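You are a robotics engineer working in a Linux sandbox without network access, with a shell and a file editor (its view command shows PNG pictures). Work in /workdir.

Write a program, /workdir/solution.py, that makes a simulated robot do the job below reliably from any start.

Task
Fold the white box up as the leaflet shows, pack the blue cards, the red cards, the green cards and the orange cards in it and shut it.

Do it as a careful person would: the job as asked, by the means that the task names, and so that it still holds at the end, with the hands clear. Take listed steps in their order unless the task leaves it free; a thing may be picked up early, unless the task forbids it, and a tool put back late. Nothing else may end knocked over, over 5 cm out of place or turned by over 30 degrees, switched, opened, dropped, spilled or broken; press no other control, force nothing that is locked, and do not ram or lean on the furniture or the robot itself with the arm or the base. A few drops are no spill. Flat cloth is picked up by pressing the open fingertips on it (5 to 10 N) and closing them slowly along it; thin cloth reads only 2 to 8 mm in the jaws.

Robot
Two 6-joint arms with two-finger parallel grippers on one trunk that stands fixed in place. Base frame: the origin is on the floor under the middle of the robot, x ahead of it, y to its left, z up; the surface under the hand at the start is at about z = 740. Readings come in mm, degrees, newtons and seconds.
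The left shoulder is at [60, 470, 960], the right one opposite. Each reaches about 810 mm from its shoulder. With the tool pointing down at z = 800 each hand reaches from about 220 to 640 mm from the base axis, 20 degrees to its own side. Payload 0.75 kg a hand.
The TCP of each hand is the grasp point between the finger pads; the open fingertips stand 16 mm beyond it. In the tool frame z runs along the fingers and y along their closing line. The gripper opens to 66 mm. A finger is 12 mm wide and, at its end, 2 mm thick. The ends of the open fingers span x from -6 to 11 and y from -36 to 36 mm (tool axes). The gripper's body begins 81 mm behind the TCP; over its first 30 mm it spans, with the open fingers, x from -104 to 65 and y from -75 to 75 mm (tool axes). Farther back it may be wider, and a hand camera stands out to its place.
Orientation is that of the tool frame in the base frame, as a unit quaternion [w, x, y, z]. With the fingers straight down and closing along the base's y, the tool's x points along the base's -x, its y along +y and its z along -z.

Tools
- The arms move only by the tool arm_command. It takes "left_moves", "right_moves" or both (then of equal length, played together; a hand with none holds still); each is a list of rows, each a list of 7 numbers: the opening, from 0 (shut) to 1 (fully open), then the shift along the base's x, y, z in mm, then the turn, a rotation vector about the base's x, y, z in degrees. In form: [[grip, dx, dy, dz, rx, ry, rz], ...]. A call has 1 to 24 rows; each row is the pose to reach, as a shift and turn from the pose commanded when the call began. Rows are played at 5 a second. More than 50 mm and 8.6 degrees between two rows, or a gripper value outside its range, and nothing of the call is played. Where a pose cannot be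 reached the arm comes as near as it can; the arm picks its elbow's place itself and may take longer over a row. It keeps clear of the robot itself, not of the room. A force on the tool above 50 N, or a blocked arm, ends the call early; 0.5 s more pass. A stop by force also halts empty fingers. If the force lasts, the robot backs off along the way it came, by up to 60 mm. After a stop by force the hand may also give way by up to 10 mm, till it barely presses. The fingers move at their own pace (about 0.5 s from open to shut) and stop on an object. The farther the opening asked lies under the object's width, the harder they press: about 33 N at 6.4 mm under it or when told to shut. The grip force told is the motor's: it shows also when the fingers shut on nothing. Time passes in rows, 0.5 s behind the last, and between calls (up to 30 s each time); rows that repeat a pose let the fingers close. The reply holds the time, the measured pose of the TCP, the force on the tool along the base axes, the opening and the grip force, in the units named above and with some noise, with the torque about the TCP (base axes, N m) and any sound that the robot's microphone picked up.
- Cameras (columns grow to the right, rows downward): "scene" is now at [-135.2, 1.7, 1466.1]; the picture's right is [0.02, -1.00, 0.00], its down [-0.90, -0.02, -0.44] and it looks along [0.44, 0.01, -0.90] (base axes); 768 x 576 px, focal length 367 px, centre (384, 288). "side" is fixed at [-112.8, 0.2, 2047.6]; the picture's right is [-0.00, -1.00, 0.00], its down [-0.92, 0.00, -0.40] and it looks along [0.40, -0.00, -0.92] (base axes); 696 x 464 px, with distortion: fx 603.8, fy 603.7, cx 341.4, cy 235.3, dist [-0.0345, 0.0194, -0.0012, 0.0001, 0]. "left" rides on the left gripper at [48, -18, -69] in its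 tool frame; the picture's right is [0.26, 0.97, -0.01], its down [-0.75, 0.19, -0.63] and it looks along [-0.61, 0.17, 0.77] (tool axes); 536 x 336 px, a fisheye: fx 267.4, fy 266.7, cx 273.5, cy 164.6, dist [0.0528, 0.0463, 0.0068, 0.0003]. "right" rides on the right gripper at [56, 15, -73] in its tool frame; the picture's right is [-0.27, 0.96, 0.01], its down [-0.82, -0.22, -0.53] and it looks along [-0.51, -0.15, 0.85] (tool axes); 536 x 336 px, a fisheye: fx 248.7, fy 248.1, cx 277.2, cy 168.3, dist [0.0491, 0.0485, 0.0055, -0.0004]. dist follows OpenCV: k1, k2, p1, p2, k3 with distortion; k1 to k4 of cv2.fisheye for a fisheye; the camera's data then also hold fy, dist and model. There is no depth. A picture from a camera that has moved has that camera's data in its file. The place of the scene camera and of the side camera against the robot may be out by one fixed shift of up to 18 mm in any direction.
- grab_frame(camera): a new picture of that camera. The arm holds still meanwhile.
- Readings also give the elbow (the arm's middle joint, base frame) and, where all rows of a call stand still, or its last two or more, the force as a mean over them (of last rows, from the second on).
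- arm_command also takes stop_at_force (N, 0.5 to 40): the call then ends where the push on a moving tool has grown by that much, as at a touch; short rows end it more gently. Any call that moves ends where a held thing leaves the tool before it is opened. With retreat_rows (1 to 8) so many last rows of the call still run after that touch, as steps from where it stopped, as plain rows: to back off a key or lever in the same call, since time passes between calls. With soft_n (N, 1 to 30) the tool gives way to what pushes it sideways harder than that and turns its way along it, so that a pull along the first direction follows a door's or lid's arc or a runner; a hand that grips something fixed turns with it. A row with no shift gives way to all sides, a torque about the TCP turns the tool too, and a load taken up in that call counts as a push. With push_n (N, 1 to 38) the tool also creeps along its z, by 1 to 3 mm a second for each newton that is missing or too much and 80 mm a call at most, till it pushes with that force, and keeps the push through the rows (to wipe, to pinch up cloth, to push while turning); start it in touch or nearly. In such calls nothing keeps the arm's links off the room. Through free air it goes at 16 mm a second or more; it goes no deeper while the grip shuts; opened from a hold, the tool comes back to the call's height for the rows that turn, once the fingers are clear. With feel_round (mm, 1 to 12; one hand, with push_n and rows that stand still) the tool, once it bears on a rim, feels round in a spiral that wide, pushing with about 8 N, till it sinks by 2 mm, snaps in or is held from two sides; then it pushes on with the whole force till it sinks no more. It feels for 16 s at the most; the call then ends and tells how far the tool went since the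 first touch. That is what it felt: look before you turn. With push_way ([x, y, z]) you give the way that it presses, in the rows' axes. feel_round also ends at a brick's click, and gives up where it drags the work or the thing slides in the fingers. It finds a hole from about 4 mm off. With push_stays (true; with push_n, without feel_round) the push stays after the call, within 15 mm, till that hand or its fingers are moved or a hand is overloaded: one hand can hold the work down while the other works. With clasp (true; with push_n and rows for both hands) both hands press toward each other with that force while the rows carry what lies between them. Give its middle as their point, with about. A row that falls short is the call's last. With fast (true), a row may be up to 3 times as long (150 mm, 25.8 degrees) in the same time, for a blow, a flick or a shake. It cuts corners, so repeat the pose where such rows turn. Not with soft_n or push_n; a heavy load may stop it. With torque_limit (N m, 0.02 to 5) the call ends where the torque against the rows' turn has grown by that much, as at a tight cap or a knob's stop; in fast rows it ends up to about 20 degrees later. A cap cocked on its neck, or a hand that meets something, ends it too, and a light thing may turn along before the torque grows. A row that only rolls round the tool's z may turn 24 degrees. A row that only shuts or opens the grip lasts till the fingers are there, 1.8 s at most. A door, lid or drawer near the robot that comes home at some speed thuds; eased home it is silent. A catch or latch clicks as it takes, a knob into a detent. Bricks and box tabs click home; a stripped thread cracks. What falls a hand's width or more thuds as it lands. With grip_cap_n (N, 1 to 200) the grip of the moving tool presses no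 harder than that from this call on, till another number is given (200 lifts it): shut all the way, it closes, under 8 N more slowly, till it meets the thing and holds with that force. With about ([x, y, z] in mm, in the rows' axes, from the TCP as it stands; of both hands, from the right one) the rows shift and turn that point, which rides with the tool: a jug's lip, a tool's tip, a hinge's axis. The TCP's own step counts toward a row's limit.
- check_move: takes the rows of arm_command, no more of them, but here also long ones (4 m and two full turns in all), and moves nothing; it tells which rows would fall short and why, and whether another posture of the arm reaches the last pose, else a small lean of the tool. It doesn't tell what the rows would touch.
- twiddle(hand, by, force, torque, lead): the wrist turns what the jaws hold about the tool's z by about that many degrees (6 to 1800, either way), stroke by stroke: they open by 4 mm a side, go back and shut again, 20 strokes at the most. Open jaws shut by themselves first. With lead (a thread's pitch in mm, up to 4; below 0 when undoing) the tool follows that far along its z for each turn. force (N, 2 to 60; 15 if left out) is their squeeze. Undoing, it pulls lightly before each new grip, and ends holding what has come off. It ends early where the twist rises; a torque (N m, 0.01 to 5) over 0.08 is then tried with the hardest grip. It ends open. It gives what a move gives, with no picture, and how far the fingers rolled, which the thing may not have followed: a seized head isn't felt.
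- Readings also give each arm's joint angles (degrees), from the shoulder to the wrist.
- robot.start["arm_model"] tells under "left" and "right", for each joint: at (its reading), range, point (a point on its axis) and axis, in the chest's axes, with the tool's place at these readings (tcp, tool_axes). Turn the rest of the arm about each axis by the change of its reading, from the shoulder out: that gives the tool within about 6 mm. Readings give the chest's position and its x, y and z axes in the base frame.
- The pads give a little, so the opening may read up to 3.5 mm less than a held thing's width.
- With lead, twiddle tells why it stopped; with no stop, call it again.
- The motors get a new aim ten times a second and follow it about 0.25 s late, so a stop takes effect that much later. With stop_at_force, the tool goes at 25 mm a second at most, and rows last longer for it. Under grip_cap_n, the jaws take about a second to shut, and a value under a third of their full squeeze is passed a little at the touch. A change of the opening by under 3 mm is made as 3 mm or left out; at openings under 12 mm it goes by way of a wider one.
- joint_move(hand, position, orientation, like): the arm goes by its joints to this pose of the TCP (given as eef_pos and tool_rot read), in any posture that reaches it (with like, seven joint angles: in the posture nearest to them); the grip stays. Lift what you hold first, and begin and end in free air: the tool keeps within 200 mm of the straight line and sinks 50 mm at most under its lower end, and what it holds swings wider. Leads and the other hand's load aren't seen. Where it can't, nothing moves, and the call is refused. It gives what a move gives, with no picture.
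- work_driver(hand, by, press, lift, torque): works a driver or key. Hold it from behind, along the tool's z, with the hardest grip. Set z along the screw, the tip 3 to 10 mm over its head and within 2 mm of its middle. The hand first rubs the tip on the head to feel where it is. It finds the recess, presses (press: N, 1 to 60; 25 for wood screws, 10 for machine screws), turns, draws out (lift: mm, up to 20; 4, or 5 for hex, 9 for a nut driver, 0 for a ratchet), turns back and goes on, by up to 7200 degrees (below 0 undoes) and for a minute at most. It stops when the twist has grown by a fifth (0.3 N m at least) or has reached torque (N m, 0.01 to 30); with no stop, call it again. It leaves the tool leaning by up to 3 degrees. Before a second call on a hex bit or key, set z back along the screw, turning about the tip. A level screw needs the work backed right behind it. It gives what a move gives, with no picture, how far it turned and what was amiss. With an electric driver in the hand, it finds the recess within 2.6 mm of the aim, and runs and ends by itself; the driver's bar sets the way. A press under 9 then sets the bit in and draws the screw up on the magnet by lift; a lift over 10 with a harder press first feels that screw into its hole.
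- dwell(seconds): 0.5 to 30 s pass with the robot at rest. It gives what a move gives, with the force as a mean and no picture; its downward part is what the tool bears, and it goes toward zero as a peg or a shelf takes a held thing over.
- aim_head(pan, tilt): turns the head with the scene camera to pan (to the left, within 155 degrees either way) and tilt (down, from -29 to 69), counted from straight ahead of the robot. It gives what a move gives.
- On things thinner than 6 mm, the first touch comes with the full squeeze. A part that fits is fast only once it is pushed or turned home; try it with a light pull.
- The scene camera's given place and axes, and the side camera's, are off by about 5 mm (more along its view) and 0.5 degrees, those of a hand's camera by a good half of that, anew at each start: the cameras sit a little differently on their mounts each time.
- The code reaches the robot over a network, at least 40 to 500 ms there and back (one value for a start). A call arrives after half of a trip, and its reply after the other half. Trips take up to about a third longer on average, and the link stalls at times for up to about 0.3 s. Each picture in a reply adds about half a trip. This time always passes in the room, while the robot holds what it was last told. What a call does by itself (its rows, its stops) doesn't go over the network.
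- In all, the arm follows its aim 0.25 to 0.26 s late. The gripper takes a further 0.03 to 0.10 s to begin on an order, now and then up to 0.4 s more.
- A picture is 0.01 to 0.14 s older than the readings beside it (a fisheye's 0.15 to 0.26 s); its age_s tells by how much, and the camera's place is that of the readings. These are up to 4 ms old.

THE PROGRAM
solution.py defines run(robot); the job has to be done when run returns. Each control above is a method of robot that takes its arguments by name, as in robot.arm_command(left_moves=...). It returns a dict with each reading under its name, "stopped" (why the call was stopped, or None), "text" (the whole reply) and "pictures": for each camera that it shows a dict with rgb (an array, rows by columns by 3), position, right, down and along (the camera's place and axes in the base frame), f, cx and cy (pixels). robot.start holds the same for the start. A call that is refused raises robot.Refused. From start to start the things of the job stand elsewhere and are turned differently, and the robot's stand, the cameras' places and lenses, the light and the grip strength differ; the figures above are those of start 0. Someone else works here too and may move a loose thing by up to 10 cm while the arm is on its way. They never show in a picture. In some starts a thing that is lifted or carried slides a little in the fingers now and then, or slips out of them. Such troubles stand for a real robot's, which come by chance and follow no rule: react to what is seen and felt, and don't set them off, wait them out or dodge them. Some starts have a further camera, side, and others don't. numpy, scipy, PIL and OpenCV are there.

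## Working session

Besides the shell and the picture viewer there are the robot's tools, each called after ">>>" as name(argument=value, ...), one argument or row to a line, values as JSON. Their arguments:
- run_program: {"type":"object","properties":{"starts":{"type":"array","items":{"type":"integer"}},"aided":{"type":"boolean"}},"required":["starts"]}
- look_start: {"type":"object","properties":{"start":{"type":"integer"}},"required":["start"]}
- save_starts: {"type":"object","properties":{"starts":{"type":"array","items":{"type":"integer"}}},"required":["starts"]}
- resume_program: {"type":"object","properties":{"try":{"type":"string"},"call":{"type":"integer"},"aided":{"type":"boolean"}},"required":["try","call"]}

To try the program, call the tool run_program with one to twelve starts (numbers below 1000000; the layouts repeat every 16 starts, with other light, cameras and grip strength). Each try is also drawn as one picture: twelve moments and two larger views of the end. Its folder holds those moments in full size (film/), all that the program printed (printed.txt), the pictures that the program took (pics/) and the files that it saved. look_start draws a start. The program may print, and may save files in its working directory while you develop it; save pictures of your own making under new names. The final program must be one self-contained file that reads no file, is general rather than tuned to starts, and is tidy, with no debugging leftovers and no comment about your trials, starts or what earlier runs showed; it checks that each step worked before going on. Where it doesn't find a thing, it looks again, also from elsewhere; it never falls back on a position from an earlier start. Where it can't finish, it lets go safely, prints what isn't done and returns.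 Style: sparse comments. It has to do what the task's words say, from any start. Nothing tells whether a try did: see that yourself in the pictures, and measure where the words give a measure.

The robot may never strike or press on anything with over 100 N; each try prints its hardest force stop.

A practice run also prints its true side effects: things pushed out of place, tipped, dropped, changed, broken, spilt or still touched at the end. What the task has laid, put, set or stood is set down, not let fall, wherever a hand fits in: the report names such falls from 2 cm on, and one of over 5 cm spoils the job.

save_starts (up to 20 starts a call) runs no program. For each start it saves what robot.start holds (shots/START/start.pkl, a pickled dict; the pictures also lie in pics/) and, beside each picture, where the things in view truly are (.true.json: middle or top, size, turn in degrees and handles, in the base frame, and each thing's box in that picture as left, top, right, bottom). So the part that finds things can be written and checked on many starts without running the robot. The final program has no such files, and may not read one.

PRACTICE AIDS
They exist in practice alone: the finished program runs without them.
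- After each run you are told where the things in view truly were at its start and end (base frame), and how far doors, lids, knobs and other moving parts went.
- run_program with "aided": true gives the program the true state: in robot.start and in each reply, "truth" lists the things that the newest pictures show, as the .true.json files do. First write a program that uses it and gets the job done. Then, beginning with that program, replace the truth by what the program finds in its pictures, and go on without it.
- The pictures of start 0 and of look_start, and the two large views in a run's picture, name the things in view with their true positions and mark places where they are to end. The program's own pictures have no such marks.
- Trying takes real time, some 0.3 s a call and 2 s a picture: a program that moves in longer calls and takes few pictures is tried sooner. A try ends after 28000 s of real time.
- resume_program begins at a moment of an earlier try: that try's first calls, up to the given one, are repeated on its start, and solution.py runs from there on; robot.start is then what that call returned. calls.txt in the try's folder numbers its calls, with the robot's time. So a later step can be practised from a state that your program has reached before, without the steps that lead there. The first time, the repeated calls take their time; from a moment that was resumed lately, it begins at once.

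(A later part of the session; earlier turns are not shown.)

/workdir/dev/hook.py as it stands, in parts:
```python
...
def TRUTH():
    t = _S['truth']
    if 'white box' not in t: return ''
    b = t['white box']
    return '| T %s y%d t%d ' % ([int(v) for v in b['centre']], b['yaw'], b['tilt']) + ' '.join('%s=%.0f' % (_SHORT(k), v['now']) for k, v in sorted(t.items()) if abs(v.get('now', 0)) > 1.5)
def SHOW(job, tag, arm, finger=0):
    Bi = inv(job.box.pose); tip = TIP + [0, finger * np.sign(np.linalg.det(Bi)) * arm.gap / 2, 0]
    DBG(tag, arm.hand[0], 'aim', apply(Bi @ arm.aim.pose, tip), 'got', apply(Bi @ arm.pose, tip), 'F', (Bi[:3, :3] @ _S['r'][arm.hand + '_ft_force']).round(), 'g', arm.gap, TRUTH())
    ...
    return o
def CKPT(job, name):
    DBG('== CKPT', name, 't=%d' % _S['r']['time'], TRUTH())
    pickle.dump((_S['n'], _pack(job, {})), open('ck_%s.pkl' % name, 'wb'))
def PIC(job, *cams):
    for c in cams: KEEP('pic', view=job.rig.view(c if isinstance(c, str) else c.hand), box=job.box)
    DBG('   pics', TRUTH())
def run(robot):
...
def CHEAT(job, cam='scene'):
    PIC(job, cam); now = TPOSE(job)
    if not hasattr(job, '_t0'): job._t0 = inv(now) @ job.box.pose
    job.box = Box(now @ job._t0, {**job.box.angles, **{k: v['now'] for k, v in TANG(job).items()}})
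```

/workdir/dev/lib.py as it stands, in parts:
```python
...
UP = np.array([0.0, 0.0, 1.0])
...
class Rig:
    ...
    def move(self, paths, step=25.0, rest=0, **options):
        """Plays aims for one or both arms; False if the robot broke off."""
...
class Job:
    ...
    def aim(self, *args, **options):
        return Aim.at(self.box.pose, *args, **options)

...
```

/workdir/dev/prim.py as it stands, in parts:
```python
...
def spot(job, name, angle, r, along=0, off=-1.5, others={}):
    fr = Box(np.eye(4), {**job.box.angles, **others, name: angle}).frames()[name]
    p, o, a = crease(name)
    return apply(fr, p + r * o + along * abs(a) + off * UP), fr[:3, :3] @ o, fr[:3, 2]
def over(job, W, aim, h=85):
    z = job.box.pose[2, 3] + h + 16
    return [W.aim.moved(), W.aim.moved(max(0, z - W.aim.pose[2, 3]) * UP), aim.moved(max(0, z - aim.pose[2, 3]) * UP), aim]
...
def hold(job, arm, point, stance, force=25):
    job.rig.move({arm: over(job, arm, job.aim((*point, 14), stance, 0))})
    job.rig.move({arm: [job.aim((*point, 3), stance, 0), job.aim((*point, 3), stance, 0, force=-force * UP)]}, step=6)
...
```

>>> resume_program(
  try="017_start0",
  call=93,
  aided=true,
)

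```text
start 0: the program ran to its end; ended at 271 s after 58 calls; force stops 0; side effects: cardbox is still touched; picture: runs/018_start0/film.png
truly, at the start (base frame, mm): white box middle [396.0, -119.0, 742.0], turned -13.0 degrees; blue cards middle [296.0, -354.0, 750.0], turned 15.0 degrees; white box inside top [396.0, -117.0, 743.0], turned -13.0 degrees; red cards middle [373.0, 264.0, 750.0], turned -36.0 degrees; green cards middle [515.0, -391.0, 750.0], turned -160.0 degrees; orange cards middle [445.0, 348.0, 750.0], turned 169.0 degrees; white box right front ear middle [498.0, -254.0, 742.0], turned to -0.0 degrees (shut 90.0, open 0.0); white box wall top middle [365.0, -250.0, 742.0], turned to -0.0 degrees (shut 90.0, open 0.0); white box inner wall middle [358.0, -276.0, 742.0], turned to -0.0 degrees (shut 90.0, open 0.0); white box front wall middle [371.0, -222.0, 742.0], turned to -0.0 degrees (shut 90.0, open 0.0); white box left lid wing middle [327.0, 114.0, 742.0], turned to 0.0 degrees (shut 90.0, open 0.0); white box left back ear middle [293.0, 14.0, 742.0], turned to 0.0 degrees (shut 90.0, open 0.0); white box right side middle [523.0, -149.0, 742.0], turned to 0.0 degrees (shut 90.0, open 0.0); white box lid middle [444.0, 83.0, 742.0], turned to 0.0 degrees (shut 90.0, open 0.0); white box back wall middle [420.0, -16.0, 742.0], turned to -0.0 degrees (shut 90.0, open 0.0); white box lid flap middle [466.0, 177.0, 742.0], turned to 0.0 degrees (shut 90.0, open 0.0)
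truly, at the end (base frame, mm): white box middle [417.0, -82.0, 742.0], turned -3.0 degrees; blue cards middle [296.0, -354.0, 750.0], turned 15.0 degrees; white box inside top [417.0, -80.0, 743.0], turned -3.0 degrees; red cards middle [374.0, 286.0, 750.0], turned -19.0 degrees; green cards middle [515.0, -391.0, 750.0], turned -160.0 degrees; orange cards middle [445.0, 348.0, 750.0], turned 169.0 degrees; white box front wall middle [410.0, -188.0, 742.0], turned to -0.0 degrees (shut 90.0, open 0.0); white box back wall middle [423.0, 24.0, 742.0], turned to 0.0 degrees (shut 90.0, open 0.0); white box wall top middle [409.0, -216.0, 742.0], turned to 5.3 degrees (shut 90.0, open 0.0); white box right front ear middle [502.0, -165.0, 776.0], turned to 91.9 degrees (shut 90.0, open 0.0); white box inner wall middle [407.0, -243.0, 744.0], turned to -1.0 degrees (shut 90.0, open 0.0); white box right back ear middle [513.0, -10.0, 776.0], turned to 92.1 degrees (shut 90.0, open 0.0); white box left front ear middle [322.0, -156.0, 776.0], turned to 86.5 degrees (shut 90.0, open 0.0); white box left back ear middle [330.0, 1.0, 776.0], turned to 91.1 degrees (shut 90.0, open 0.0); white box right side middle [534.0, -89.0, 764.0], turned to 65.2 degrees (shut 90.0, open 0.0); white box left side middle [300.0, -75.0, 764.0], turned to 65.4 degrees (shut 90.0, open 0.0)
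truly, parts that move: white box right front ear turns from 90 (shut) to 0 (open) degrees: -0 at the start, -0.5 to 172 on the way, 91.9 at the end; white box wall top turns from 90 (shut) to 0 (open) degrees: -0 at the start, -0 to 5.3 on the way, 5.3 at the end; white box inner wall turns from 90 (shut) to 0 (open) degrees: -0 at the start, -1.5 to -0 on the way, -1 at the end; white box front wall turns from 90 (shut) to 0 (open) degrees: -0 at the start, -0 to 0.3 on the way, -0 at the end; white box left lid wing turns from 90 (shut) to 0 (open) degrees: 0 at the start, 0 to 0.1 on the way, 0.1 at the end; white box left back ear turns from 90 (shut) to 0 (open) degrees: 0 at the start, -14.7 to 172 on the way, 91.1 at the end; white box right side turns from 90 (shut) to 0 (open) degrees: 0 at the start, 0 to 83.3 on the way, 65.2 at the end; white box lid turns from 90 (shut) to 0 (open) degrees: 0 at the start, 0 to 0 on the way, -0 at the end
```

```bash
cd /workdir && ./lg | grep -v 'pics\|ear0\|ear140\|ear90\|earback'; SKIP=scene ./m . 4 400 124-170
```

```text
runs/018_start0 22:53
99 ear40 r aim [  98.4 -111.3   33.1] got [ 100.7 -107.7   38.8] F [ 8.  3. -0.] g 19.5 | T [417, -82, 742] y-3 t0 Lbe=91 Rbe=-6 Rfe=40 Rside=79
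103 pinch r aim [103.9 -45.8  33.1] got [109.8 -54.4  37.3] F [7. 0. 1.] g 7.5 | T [417, -82, 742] y-4 t0 Lbe=91 Rfe=172 Rside=78
108 == CKPT farfront t=199 | T [417, -82, 742] y-4 t0 Lbe=91 Rfe=92 Rside=67
114 ear40 l aim [ 98.4 111.3  34. ] got [ 99.5 107.3  40.6] F [12. -5. -2.] g 19.5 | T [417, -82, 742] y-4 t0 Lfe=86 Rbe=37 Rfe=92 Rside=83
118 pinch l aim [103.9  45.8  33.7] got [118.5  56.4  44.2] F [ 8. -1.  5.] g 7.5 | T [417, -82, 742] y-4 t0 Lfe=86 Rbe=172 Rfe=92 Rside=67
123 == CKPT farback t=226 | T [417, -82, 742] y-4 t0 Lfe=86 Rbe=92 Rfe=92 Rside=65
128 in r aim [  -0.  -183.7   -0.1] got [  -2.4 -183.3   -0.7] F [ -4. -13.   9.] g 65.4 | T [417, -82, 742] y-4 t0 Lbe=91 Lfe=86 Lside=65 Rbe=92 Rfe=92 Rside=65
129 lifted r aim [  -0.  -165.5   58.5] got [  -7.6 -145.1   60.6] F [ 0.  0. -4.] g 63.9 | T [417, -82, 742] y-3 t0 Lbe=91 Lfe=86 Lside=65 Rbe=92 Rfe=92 Rside=65 top=5
130 off r aim [  -0. -189.    0.] got [  -1.3 -191.    -0.6] F [1. 1. 6.] g 63.9 | T [417, -82, 742] y-3 t0 Lbe=91 Lfe=86 Lside=65 Rbe=92 Rfe=92 Rside=65 top=5
132 pre r aim [   0. -195.    4.] got [  -1.1 -195.     4.3] F [1. 1. 2.] g 0.0 | T [417, -82, 742] y-3 t0 Lbe=91 Lfe=86 Lside=65 Rbe=92 Rside=65 top=5
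134 up r aim [ -0.  -85.5  90. ] got [ -1.5 -82.8  92. ] F [-5. -4.  1.] g 0.0 | T [417, -82, 742] y-3 t0 Lbe=91 Lfe=86 Lside=65 Rbe=92 Rfe=92 Rside=65 top=5
137 roll25 r aim [ -0.  -66.9  81.5] got [ -6.2 -57.5  82.2] F [-3. -2.  2.] g 9.9 | T [417, -82, 742] y-3 t0 Lbe=91 Lfe=86 Lside=65 Rbe=92 Rfe=92 Rside=65 top=5
139 roll55 r aim [ -0.  -52.7  71.1] got [ -2.7 -50.6  68.4] F [-3. -3.  2.] g 29.7 | T [417, -82, 742] y-3 t0 Lbe=91 Lfe=86 Lside=65 Rbe=92 Rfe=92 Rside=65 top=5
141 roll90 r aim [ -0.  -45.1  52.4] got [ -1.2 -48.3  47.7] F [-3. -5.  3.] g 47.7 | T [417, -82, 742] y-3 t0 Lbe=91 Lfe=86 Lside=65 Rbe=92 Rfe=92 Rside=65 top=5
143 roll115 r aim [ -0.  -46.9  38.4] got [ -0.9 -53.3  33.8] F [-5. -5.  2.] g 42.0 | T [417, -82, 742] y-3 t0 Lbe=91 Lfe=86 Lside=65 Rbe=92 Rfe=92 Rside=65 top=5
145 roll135 r aim [ -0.  -52.6  28.7] got [  2.  -60.7  24.9] F [-5. -5.  2.] g 32.1 | T [417, -82, 742] y-3 t0 Lbe=91 Lfe=86 Lside=65 Rbe=92 Rfe=92 Rside=65 top=5
147 roll160 r aim [ -0.  -63.7  20.5] got [  2.3 -70.3  18.7] F [-4. -5.  1.] g 20.1 | T [417, -82, 742] y-3 t0 Lbe=91 Lfe=86 Lside=65 Rbe=92 Rfe=92 Rside=65 top=5
149 roll180 r aim [ -0.  -78.5  18. ] got [  1.6 -78.6  20.4] F [-5. -5.  2.] g 0.0 | T [417, -82, 742] y-3 t0 Lbe=91 Lfe=86 Lside=65 Rbe=92 Rfe=92 Rside=65 top=5
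151 open r aim [ -0.  -63.5  18. ] got [  0.9 -64.2  19.9] F [-1. -1. -0.] g 30.0 | T [417, -82, 742] y-3 t0 Lbe=91 Lfe=86 Lside=65 Rbe=92 Rfe=92 Rside=65 top=5
151 == CKPT front t=270 | T [417, -82, 742] y-3 t0 Lbe=91 Lfe=86 Lside=65 Rbe=92 Rfe=92 Rside=65 top=5
```

View /workdir/pics/a.png

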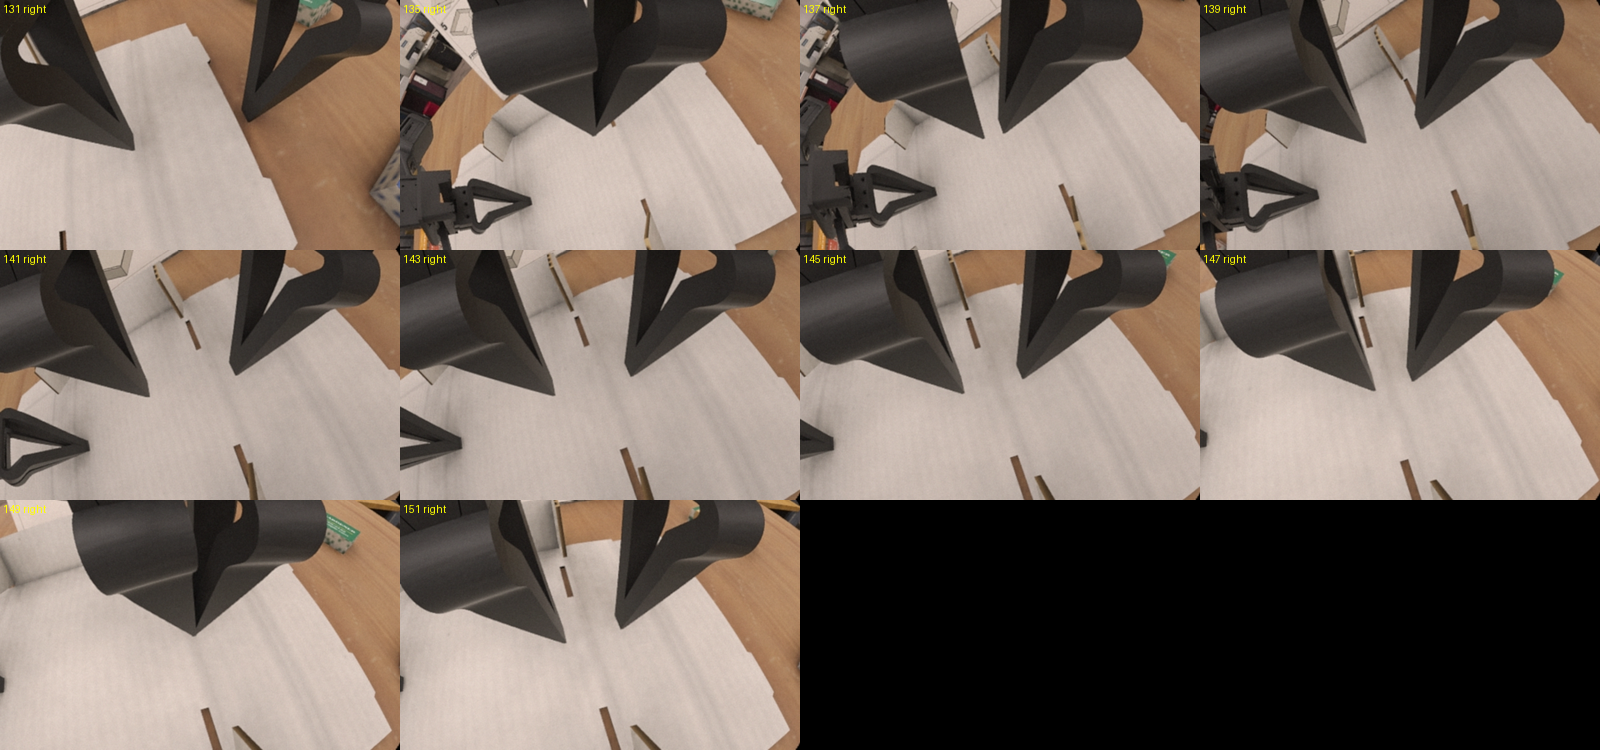

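```bash
cd /workdir && cat > dev/e7.py <<'E'
def main(job, resumed):
    rig = job.rig; L, F = job.lid_arm, job.front_arm
    CHEAT(job)
    rig.move({F: [job.aim((0, -170, 90), (0, -8, 0), 64)], L: [job.aim((0, 55, 85), (-8, 25, 0), 0)]})
    hold(job, L, (0, 55), (-8, 25, 0))
    ws = (0, -10, 0); f = -1; o = np.array([0, -1., 0]); p = 183 * o
    at = lambda q, F=(0, 0, 0), gap=64: job.aim(q, ws, gap, f, F)
    rig.move({F: over(job, F, at(p + 6 * o + 10 * UP))}); PIC(job, F); CKPT(job, 'hover')
    rig.move({F: [at(p + 5 * o, -4 * UP), at(p, -6 * UP - 4 * o), at(p, -6 * UP - 14 * o)]}, step=4)
    for a in range(0, 46, 3):
        q, r, t = spot(job, 'front', a, 101.5)
        rig.move({F: [at(q, -np.interp(a, (0, 20, 45), (14, 14, 6)) * r + np.interp(a, (0, 15, 30), (0, 2, 1)) * t)]}, step=4); SHOW(job, a, F, f)
        if a in (12, 24): PIC(job, F)
    PIC(job, F)
E
sed -i "s/for k, v in sorted(t.items()) if abs(v.get('now', 0)) > 1.5)/for k, v in sorted(t.items()) if abs(v.get('now', 0)) > 1.5 and _changed(k, v['now']))/" dev/hook.py
cat >> dev/hook.py <<'E'
_LAST = {}
def _changed(k, v):
    if abs(_LAST.get(k, 0) - v) < 1.5: return False
    _LAST[k] = v; return True
E
sed -i "s/    DBG('   pics', TRUTH())/    pass/; s/^def CKPT(job, name):/def CKPT(job, name):\n    _LAST.clear()/; s/if abs(v.get('now', 0)) > 1.5 and _changed/if 'now' in v and _changed/" dev/hook.py
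./build e7 018:farback; ./dry
```

```text
resume runs/018_start0 call 123
dry ok: 21 moves, 30 s
```

>>> resume_program(
  try="018_start0",
  call=123,
  aided=true,
)

```text
start 0: the program ran to its end; ended at 255 s after 26 calls; force stops 0; side effects: cardbox is still touched; picture: runs/019_start0/film.png
truly, at the start (base frame, mm): white box middle [396.0, -119.0, 742.0], turned -13.0 degrees; blue cards middle [296.0, -354.0, 750.0], turned 15.0 degrees; white box inside top [396.0, -117.0, 743.0], turned -13.0 degrees; red cards middle [373.0, 264.0, 750.0], turned -36.0 degrees; green cards middle [515.0, -391.0, 750.0], turned -160.0 degrees; orange cards middle [445.0, 348.0, 750.0], turned 169.0 degrees; white box right front ear middle [498.0, -254.0, 742.0], turned to -0.0 degrees (shut 90.0, open 0.0); white box wall top middle [365.0, -250.0, 742.0], turned to -0.0 degrees (shut 90.0, open 0.0); white box inner wall middle [358.0, -276.0, 742.0], turned to -0.0 degrees (shut 90.0, open 0.0); white box front wall middle [371.0, -222.0, 742.0], turned to -0.0 degrees (shut 90.0, open 0.0); white box left lid wing middle [327.0, 114.0, 742.0], turned to 0.0 degrees (shut 90.0, open 0.0); white box left back ear middle [293.0, 14.0, 742.0], turned to 0.0 degrees (shut 90.0, open 0.0); white box right side middle [523.0, -149.0, 742.0], turned to 0.0 degrees (shut 90.0, open 0.0); white box lid middle [444.0, 83.0, 742.0], turned to 0.0 degrees (shut 90.0, open 0.0); white box back wall middle [420.0, -16.0, 742.0], turned to -0.0 degrees (shut 90.0, open 0.0); white box lid flap middle [466.0, 177.0, 742.0], turned to 0.0 degrees (shut 90.0, open 0.0)
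truly, at the end (base frame, mm): white box middle [418.0, -81.0, 742.0], turned -3.0 degrees; blue cards middle [296.0, -354.0, 750.0], turned 15.0 degrees; white box inside top [418.0, -79.0, 743.0], turned -3.0 degrees; red cards middle [374.0, 286.0, 750.0], turned -19.0 degrees; green cards middle [515.0, -391.0, 750.0], turned -160.0 degrees; orange cards middle [445.0, 348.0, 750.0], turned 169.0 degrees; white box back wall middle [424.0, 25.0, 742.0], turned to 0.0 degrees (shut 90.0, open 0.0); white box wall top middle [411.0, -215.0, 743.0], turned to -1.0 degrees (shut 90.0, open 0.0); white box right back ear middle [514.0, -8.0, 776.0], turned to 92.1 degrees (shut 90.0, open 0.0); white box front wall middle [413.0, -187.0, 742.0], turned to 1.4 degrees (shut 90.0, open 0.0); white box left back ear middle [331.0, 2.0, 776.0], turned to 91.0 degrees (shut 90.0, open 0.0); white box inner wall middle [410.0, -242.0, 743.0], turned to -0.7 degrees (shut 90.0, open 0.0); white box left front ear middle [324.0, -156.0, 776.0], turned to 86.5 degrees (shut 90.0, open 0.0); white box right front ear middle [504.0, -162.0, 776.0], turned to 91.9 degrees (shut 90.0, open 0.0); white box right side middle [535.0, -87.0, 764.0], turned to 65.2 degrees (shut 90.0, open 0.0); white box left side middle [302.0, -75.0, 764.0], turned to 65.4 degrees (shut 90.0, open 0.0)
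truly, parts that move: white box right front ear turns from 90 (shut) to 0 (open) degrees: -0 at the start, -0.5 to 172 on the way, 91.9 at the end; white box wall top turns from 90 (shut) to 0 (open) degrees: -0 at the start, -1 to 12.5 on the way, -1 at the end; white box inner wall turns from 90 (shut) to 0 (open) degrees: -0 at the start, -0.7 to 11.5 on the way, -0.7 at the end; white box front wall turns from 90 (shut) to 0 (open) degrees: -0 at the start, -0 to 16.4 on the way, 1.4 at the end; white box left lid wing turns from 90 (shut) to 0 (open) degrees: 0 at the start, 0 to 0.1 on the way, 0.1 at the end; white box left back ear turns from 90 (shut) to 0 (open) degrees: 0 at the start, 0 to 91.1 on the way, 91 at the end; white box right side turns from 90 (shut) to 0 (open) degrees: 0 at the start, 0 to 83.3 on the way, 65.2 at the end; white box lid turns from 90 (shut) to 0 (open) degrees: 0 at the start, 0 to 0 on the way, -0 at the end
```

```bash
cd /workdir && ./lg
```

```text
runs/019_start0 22:56
129 == CKPT hover t=235 | T [417, -83, 742] y-4 t0 Lbe=91 Lfe=86 Lside=65 Rbe=92 Rfe=92 Rside=65
131 0 r aim [  -0.  -183.8   -0.1] got [  -1.3 -183.1   -0.2] F [ -5. -15.   3.] g 65.7 | T [418, -82, 742] y-3 t0 
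132 3 r aim [   0.  -183.8    5.2] got [  -0.5 -182.6    4.6] F [ -2. -12.  -5.] g 65.7 | T [418, -82, 742] y-3 t0 front=3
133 6 r aim [  -0.  -183.4   10.5] got [  -0.1 -182.    10.6] F [ -2. -13.  -5.] g 65.7 | T [418, -81, 742] y-3 t0 inner=2 top=3
134 9 r aim [  -0.  -182.8   15.7] got [   0.1 -181.    15.2] F [ -1. -11.  -4.] g 65.7 | T [418, -81, 742] y-3 t0 front=4 inner=5 top=5
135 12 r aim [  -0.  -181.9   21. ] got [   0.5 -179.5   21.2] F [ -1. -13.  -4.] g 65.7 | T [418, -81, 742] y-3 t0 front=6 inner=6 top=7
137 15 r aim [   0.  -180.6   26.2] got [   0.7 -177.1   27.8] F [ -1. -11.  -2.] g 65.4 | T [418, -81, 742] y-3 t0 front=8 inner=9 top=9
138 18 r aim [   0.  -179.2   31.3] got [   0.7 -175.    33.4] F [ -2. -11.  -2.] g 65.4 | T [418, -81, 742] y-3 t0 front=9 inner=10 top=11
139 21 r aim [  -0.  -177.3   36.4] got [   0.4 -172.4   39.3] F [ -1. -10.  -2.] g 65.1 | T [418, -81, 742] y-3 t0 front=12
140 24 r aim [  -0.  -175.4   41.3] got [   0.4 -171.1   42.2] F [-0. -9. -3.] g 65.1 | T [418, -81, 742] y-3 t0 
142 27 r aim [   0.  -173.    46.2] got [   0.4 -168.4   47.3] F [ 1. -7. -4.] g 64.8 | T [418, -81, 742] y-3 t0 front=16
143 30 r aim [  -0.  -170.1   51. ] got [  -5.5 -156.    52.5] F [-0.  0. -4.] g 63.9 | T [418, -81, 742] y-3 t0 front=1 inner=-1 top=-1
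144 33 r aim [  -0.  -167.4   55.5] got [  -6.  -152.2   57. ] F [ 0.  1. -4.] g 63.9 | T [418, -81, 742] y-3 t0 
145 36 r aim [   0.  -164.4   60. ] got [  -5.4 -152.3   61.2] F [ 1. -1. -4.] g 63.9 | T [418, -81, 742] y-3 t0 
146 39 r aim [   0.  -161.3   64.2] got [  -4.4 -151.3   64.7] F [-0. -1. -4.] g 63.9 | T [418, -81, 742] y-3 t0 
147 42 r aim [  -0.  -157.9   68.3] got [  -3.7 -149.5   68.5] F [ 1. -0. -4.] g 63.9 | T [418, -81, 742] y-3 t0 
148 45 r aim [  -0.  -154.3   72.2] got [  -3.6 -147.3   72.5] F [ 1. -1. -4.] g 63.9 | T [418, -81, 742] y-3 t0 
```

```bash
cd /workdir && ls . dev src && wc -l src/* dev/*.py && cat build dry lg m
```

```text
.:
build
dev
dry
lg
m
mkexp
mont.py
pics
runs
shots
solution.py
src
start0

dev:
avg.npy
cam.py
e1.py
e2.py
e3.py
e4.py
e5.py
e6.py
e7.py
err.py
err2.py
exp_base.py
fing.py
fits.pkl
fitsag.py
flat.py
hook.py
kin.py
lib.py
prim.py
t1.py
t2.py
t3.py

src:
a_core.py
b_vision.py
c_rig.py
d_job.py
   200 src/a_core.py
   326 src/b_vision.py
    68 src/c_rig.py
    83 src/d_job.py
    31 dev/cam.py
    26 dev/e1.py
    27 dev/e2.py
    32 dev/e3.py
    26 dev/e4.py
    22 dev/e5.py
    16 dev/e6.py
    14 dev/e7.py
    32 dev/err.py
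    28 dev/err2.py
    62 dev/exp_base.py
    31 dev/fing.py
    30 dev/fitsag.py
    79 dev/flat.py
    94 dev/hook.py
    24 dev/kin.py
   771 dev/lib.py
    76 dev/prim.py
     4 dev/t1.py
    39 dev/t2.py
    12 dev/t3.py
  2153 total
#!/usr/bin/env python3
# ./build            -> final solution.py (debug lines stripped)
# ./build e3 [RUN:ckpt] -> dev build with dev/hook.py and dev/e3.py (main(job, resumed)); prints try/call to resume
import sys,glob,re,zlib,base64,pickle,os
os.chdir('/workdir')
src=''.join(open(f).read() for f in sorted(glob.glob('src/*.py')))
open('dev/lib.py','w').write(src+open('dev/hook.py').read().replace("open('log.txt', 'w')","__import__('sys').stdout"))
if len(sys.argv)==1:
    src=''.join(l for l in src.splitlines(True) if not re.match(r'\s*(DBG|SHOW|CKPT|PIC|KEEP)\(',l))
else:
    res=None
    if len(sys.argv)>2:
        r,c=sys.argv[2].split(':'); d=sorted(glob.glob(f'runs/{r}' if '_' in r else f'runs/{r}_*'))[-1]; b=open(f'{d}/ck_{c}.pkl','rb').read()
        res=(c,base64.b64encode(zlib.compress(b)).decode()); print('resume',d,'call',pickle.loads(b)[0])
    src+=open('dev/hook.py').read()+'RESUME = %r\n'%(res,)+open('dev/prim.py').read()+open(f'dev/{sys.argv[1]}.py').read()
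compile(src,'solution.py','exec')
open('solution.py','w').write(src)
#!/usr/bin/env python3
# kinematic dry run of the dev build: prints calls with tight reach/limits/clearance
import sys,os,pickle,inspect,numpy as np
os.chdir('/tmp'); G={'__name__':'sol'}; exec(compile(open('/workdir/solution.py').read(),'solution.py','exec'),G); globals().update({k:v for k,v in G.items() if k[:2]!='__'})
from scipy.spatial import cKDTree
def boxpts(x,y,z):
    g=np.array(np.meshgrid(*[np.linspace(a,b,2+int(abs(b-a)/14)) for a,b in (x,y,z)])).reshape(3,-1).T
    return g[((g==g.min(0))|(g==g.max(0))).any(1)]
BODY=np.vstack([boxpts((-30,50),(-68,68),(-111,-81)),boxpts((-35,35),(-36,36),(-235,-111)),boxpts((-104,-30),(-25,25),(-135,-75))])
def cloud(arm,pose,gap):
    f=[[3.2+sx*(5+.21*d),s*(gap/2+t*(2+.45*d)),16-d] for d in range(0,81,10) for s in(1,-1) for sx in(1,-1) for t in(0,1)]
    c=np.array([52,-17*arm.side,-71])+boxpts((-13,13),(-13,13),(-13,13))
    return apply(pose,np.vstack([f,c,BODY]))
NF=72
job=_unpack(pickle.loads(zlib.decompress(base64.b64decode(RESUME[1])))[1],{'spy':None}); rig=job.rig
rec={h:[] for h in HANDS}; order=Arm.order
def o2(s,aim):
    p=order(s,aim); rec[s.hand].append((aim,p,s.q)); return p
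Arm.order=o2
class Fake:
    t=0;n=0
    def arm_command(s,**kw):
        n=max(map(len,rec.values())); s.t+=n*.2+.8; s.n+=1; w=dict(reach=0,lim=999,trunk=999,hands=999,low=999,j5=999,row=0)
        for h in HANDS:
            if h+'_moves' in kw:
                m=np.diff(np.array([[0]*7]+kw[h+'_moves']),axis=0); w['row']=max(w['row'],norm(m[:,1:4],axis=1).max())
        for k in range(n):
            C=[]
            for h,a in rig.arms.items():
                aim,p,q=rec[h][k] if rec[h] else (a.aim,a.command,a.q); C.append((cloud(a,aim.pose,aim.gap),cloud(a,p,aim.gap)))
                if not rec[h]: continue
                w['reach']=max(w['reach'],*[norm(apply(x,[0,0,-200])-a.points[1]) for x in(p,aim.pose)])
                w['lim']=min(w['lim'],(q-a.limits[:,0])[[0,1,3,4,5]].min(),(a.limits[:,1]-q).min()); w['j5']=min(w['j5'],q[4])
                w['trunk']=min(w['trunk'],*[np.maximum(c[:,0]-187,c[:,2]-860).min() for c in C[-1]]); w['low']=min(w['low'],C[-1][0][NF:,2].min()-job.box.pose[2,3])
            w['hands']=min(w['hands'],*[cKDTree(C[0][j]).query(C[1][j])[0].min() for j in(0,1)])
        bad={k:int(v) for k,v in w.items() if {'reach':v>578,'lim':v<8,'trunk':v<10,'hands':v<18,'low':v<30,'j5':v<15,'row':v>47}[k]}
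        if bad or len(sys.argv)>1: print(s.n,[h[0] for h in HANDS if rec[h]],'>'.join('%s:%d'%(f.function,f.lineno-f.frame.f_code.co_firstlineno) for f in inspect.stack()[2:-1][::-1]),bad)
        for r in rec.values(): r.clear()
        return dict(stopped=None,text='')
    def __getattr__(s,n): return lambda **k:dict(stopped=None,text='')
rig.robot=Fake()
def take(r):
    for a in rig.arms.values(): a.measured=a.q-a.offset; a.gap=a.aim.gap
    return r
rig.take=take
for k in 'DBG SHOW CKPT PIC KEEP CHEAT'.split(): G[k]=lambda *a,**k:None
G['DRY']=True
if 'dry_patch' in G: G['dry_patch'](job)
main(job,RESUME[0]); print('dry ok: %d moves, %d s'%(rig.robot.n,rig.robot.t))
#!/bin/bash
cd /workdir; d=$(ls -d runs/* | tail -1); echo $d $(date +%H:%M); cat $d/log.txt
#!/usr/bin/env python3
# ./m RUN cols width CALLNUM... (pictures by call number from log.pkl; a-b ranges ok) -> pics/a.png
import sys,glob,os,pickle
from PIL import Image, ImageDraw
a=sys.argv[1:]
d=sorted(glob.glob('/workdir/runs/'+('*' if a[0]=='.' else a[0] if '_' in a[0] else a[0]+'_*')))[-1]
cols=int(a[1]); w=int(a[2]); h=w*336//536
P={n:(c,p['rgb']) for n,_,_,r in pickle.load(open(d+'/log.pkl','rb'))[0] for c,p in r['pictures'].items()}
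fs=[]
for x in a[3:]:
    lo,hi=(x.split('-')*2)[:2]; fs+=[n for n in P if int(lo)<=n<=int(hi) and P[n][0] not in os.environ.get('SKIP','')]
fs=fs or [max(P)]
W=Image.new('RGB',(cols*w,((len(fs)+cols-1)//cols)*h))
crop=eval(os.environ.get('CROP','(234,200,534,388)'))
for k,n in enumerate(fs):
    c,im=P[n]; im=Image.fromarray(im)
    if c=='scene': im=im.crop(crop)
    elif c!='side': im=im.rotate(180)
    im=im.resize((w,h),Image.LANCZOS); ImageDraw.Draw(im).text((3,3),f'{n} {c}',fill=(255,255,0))
    W.paste(im,((k%cols)*w,(k//cols)*h))
W.save('/workdir/pics/a.png')
```

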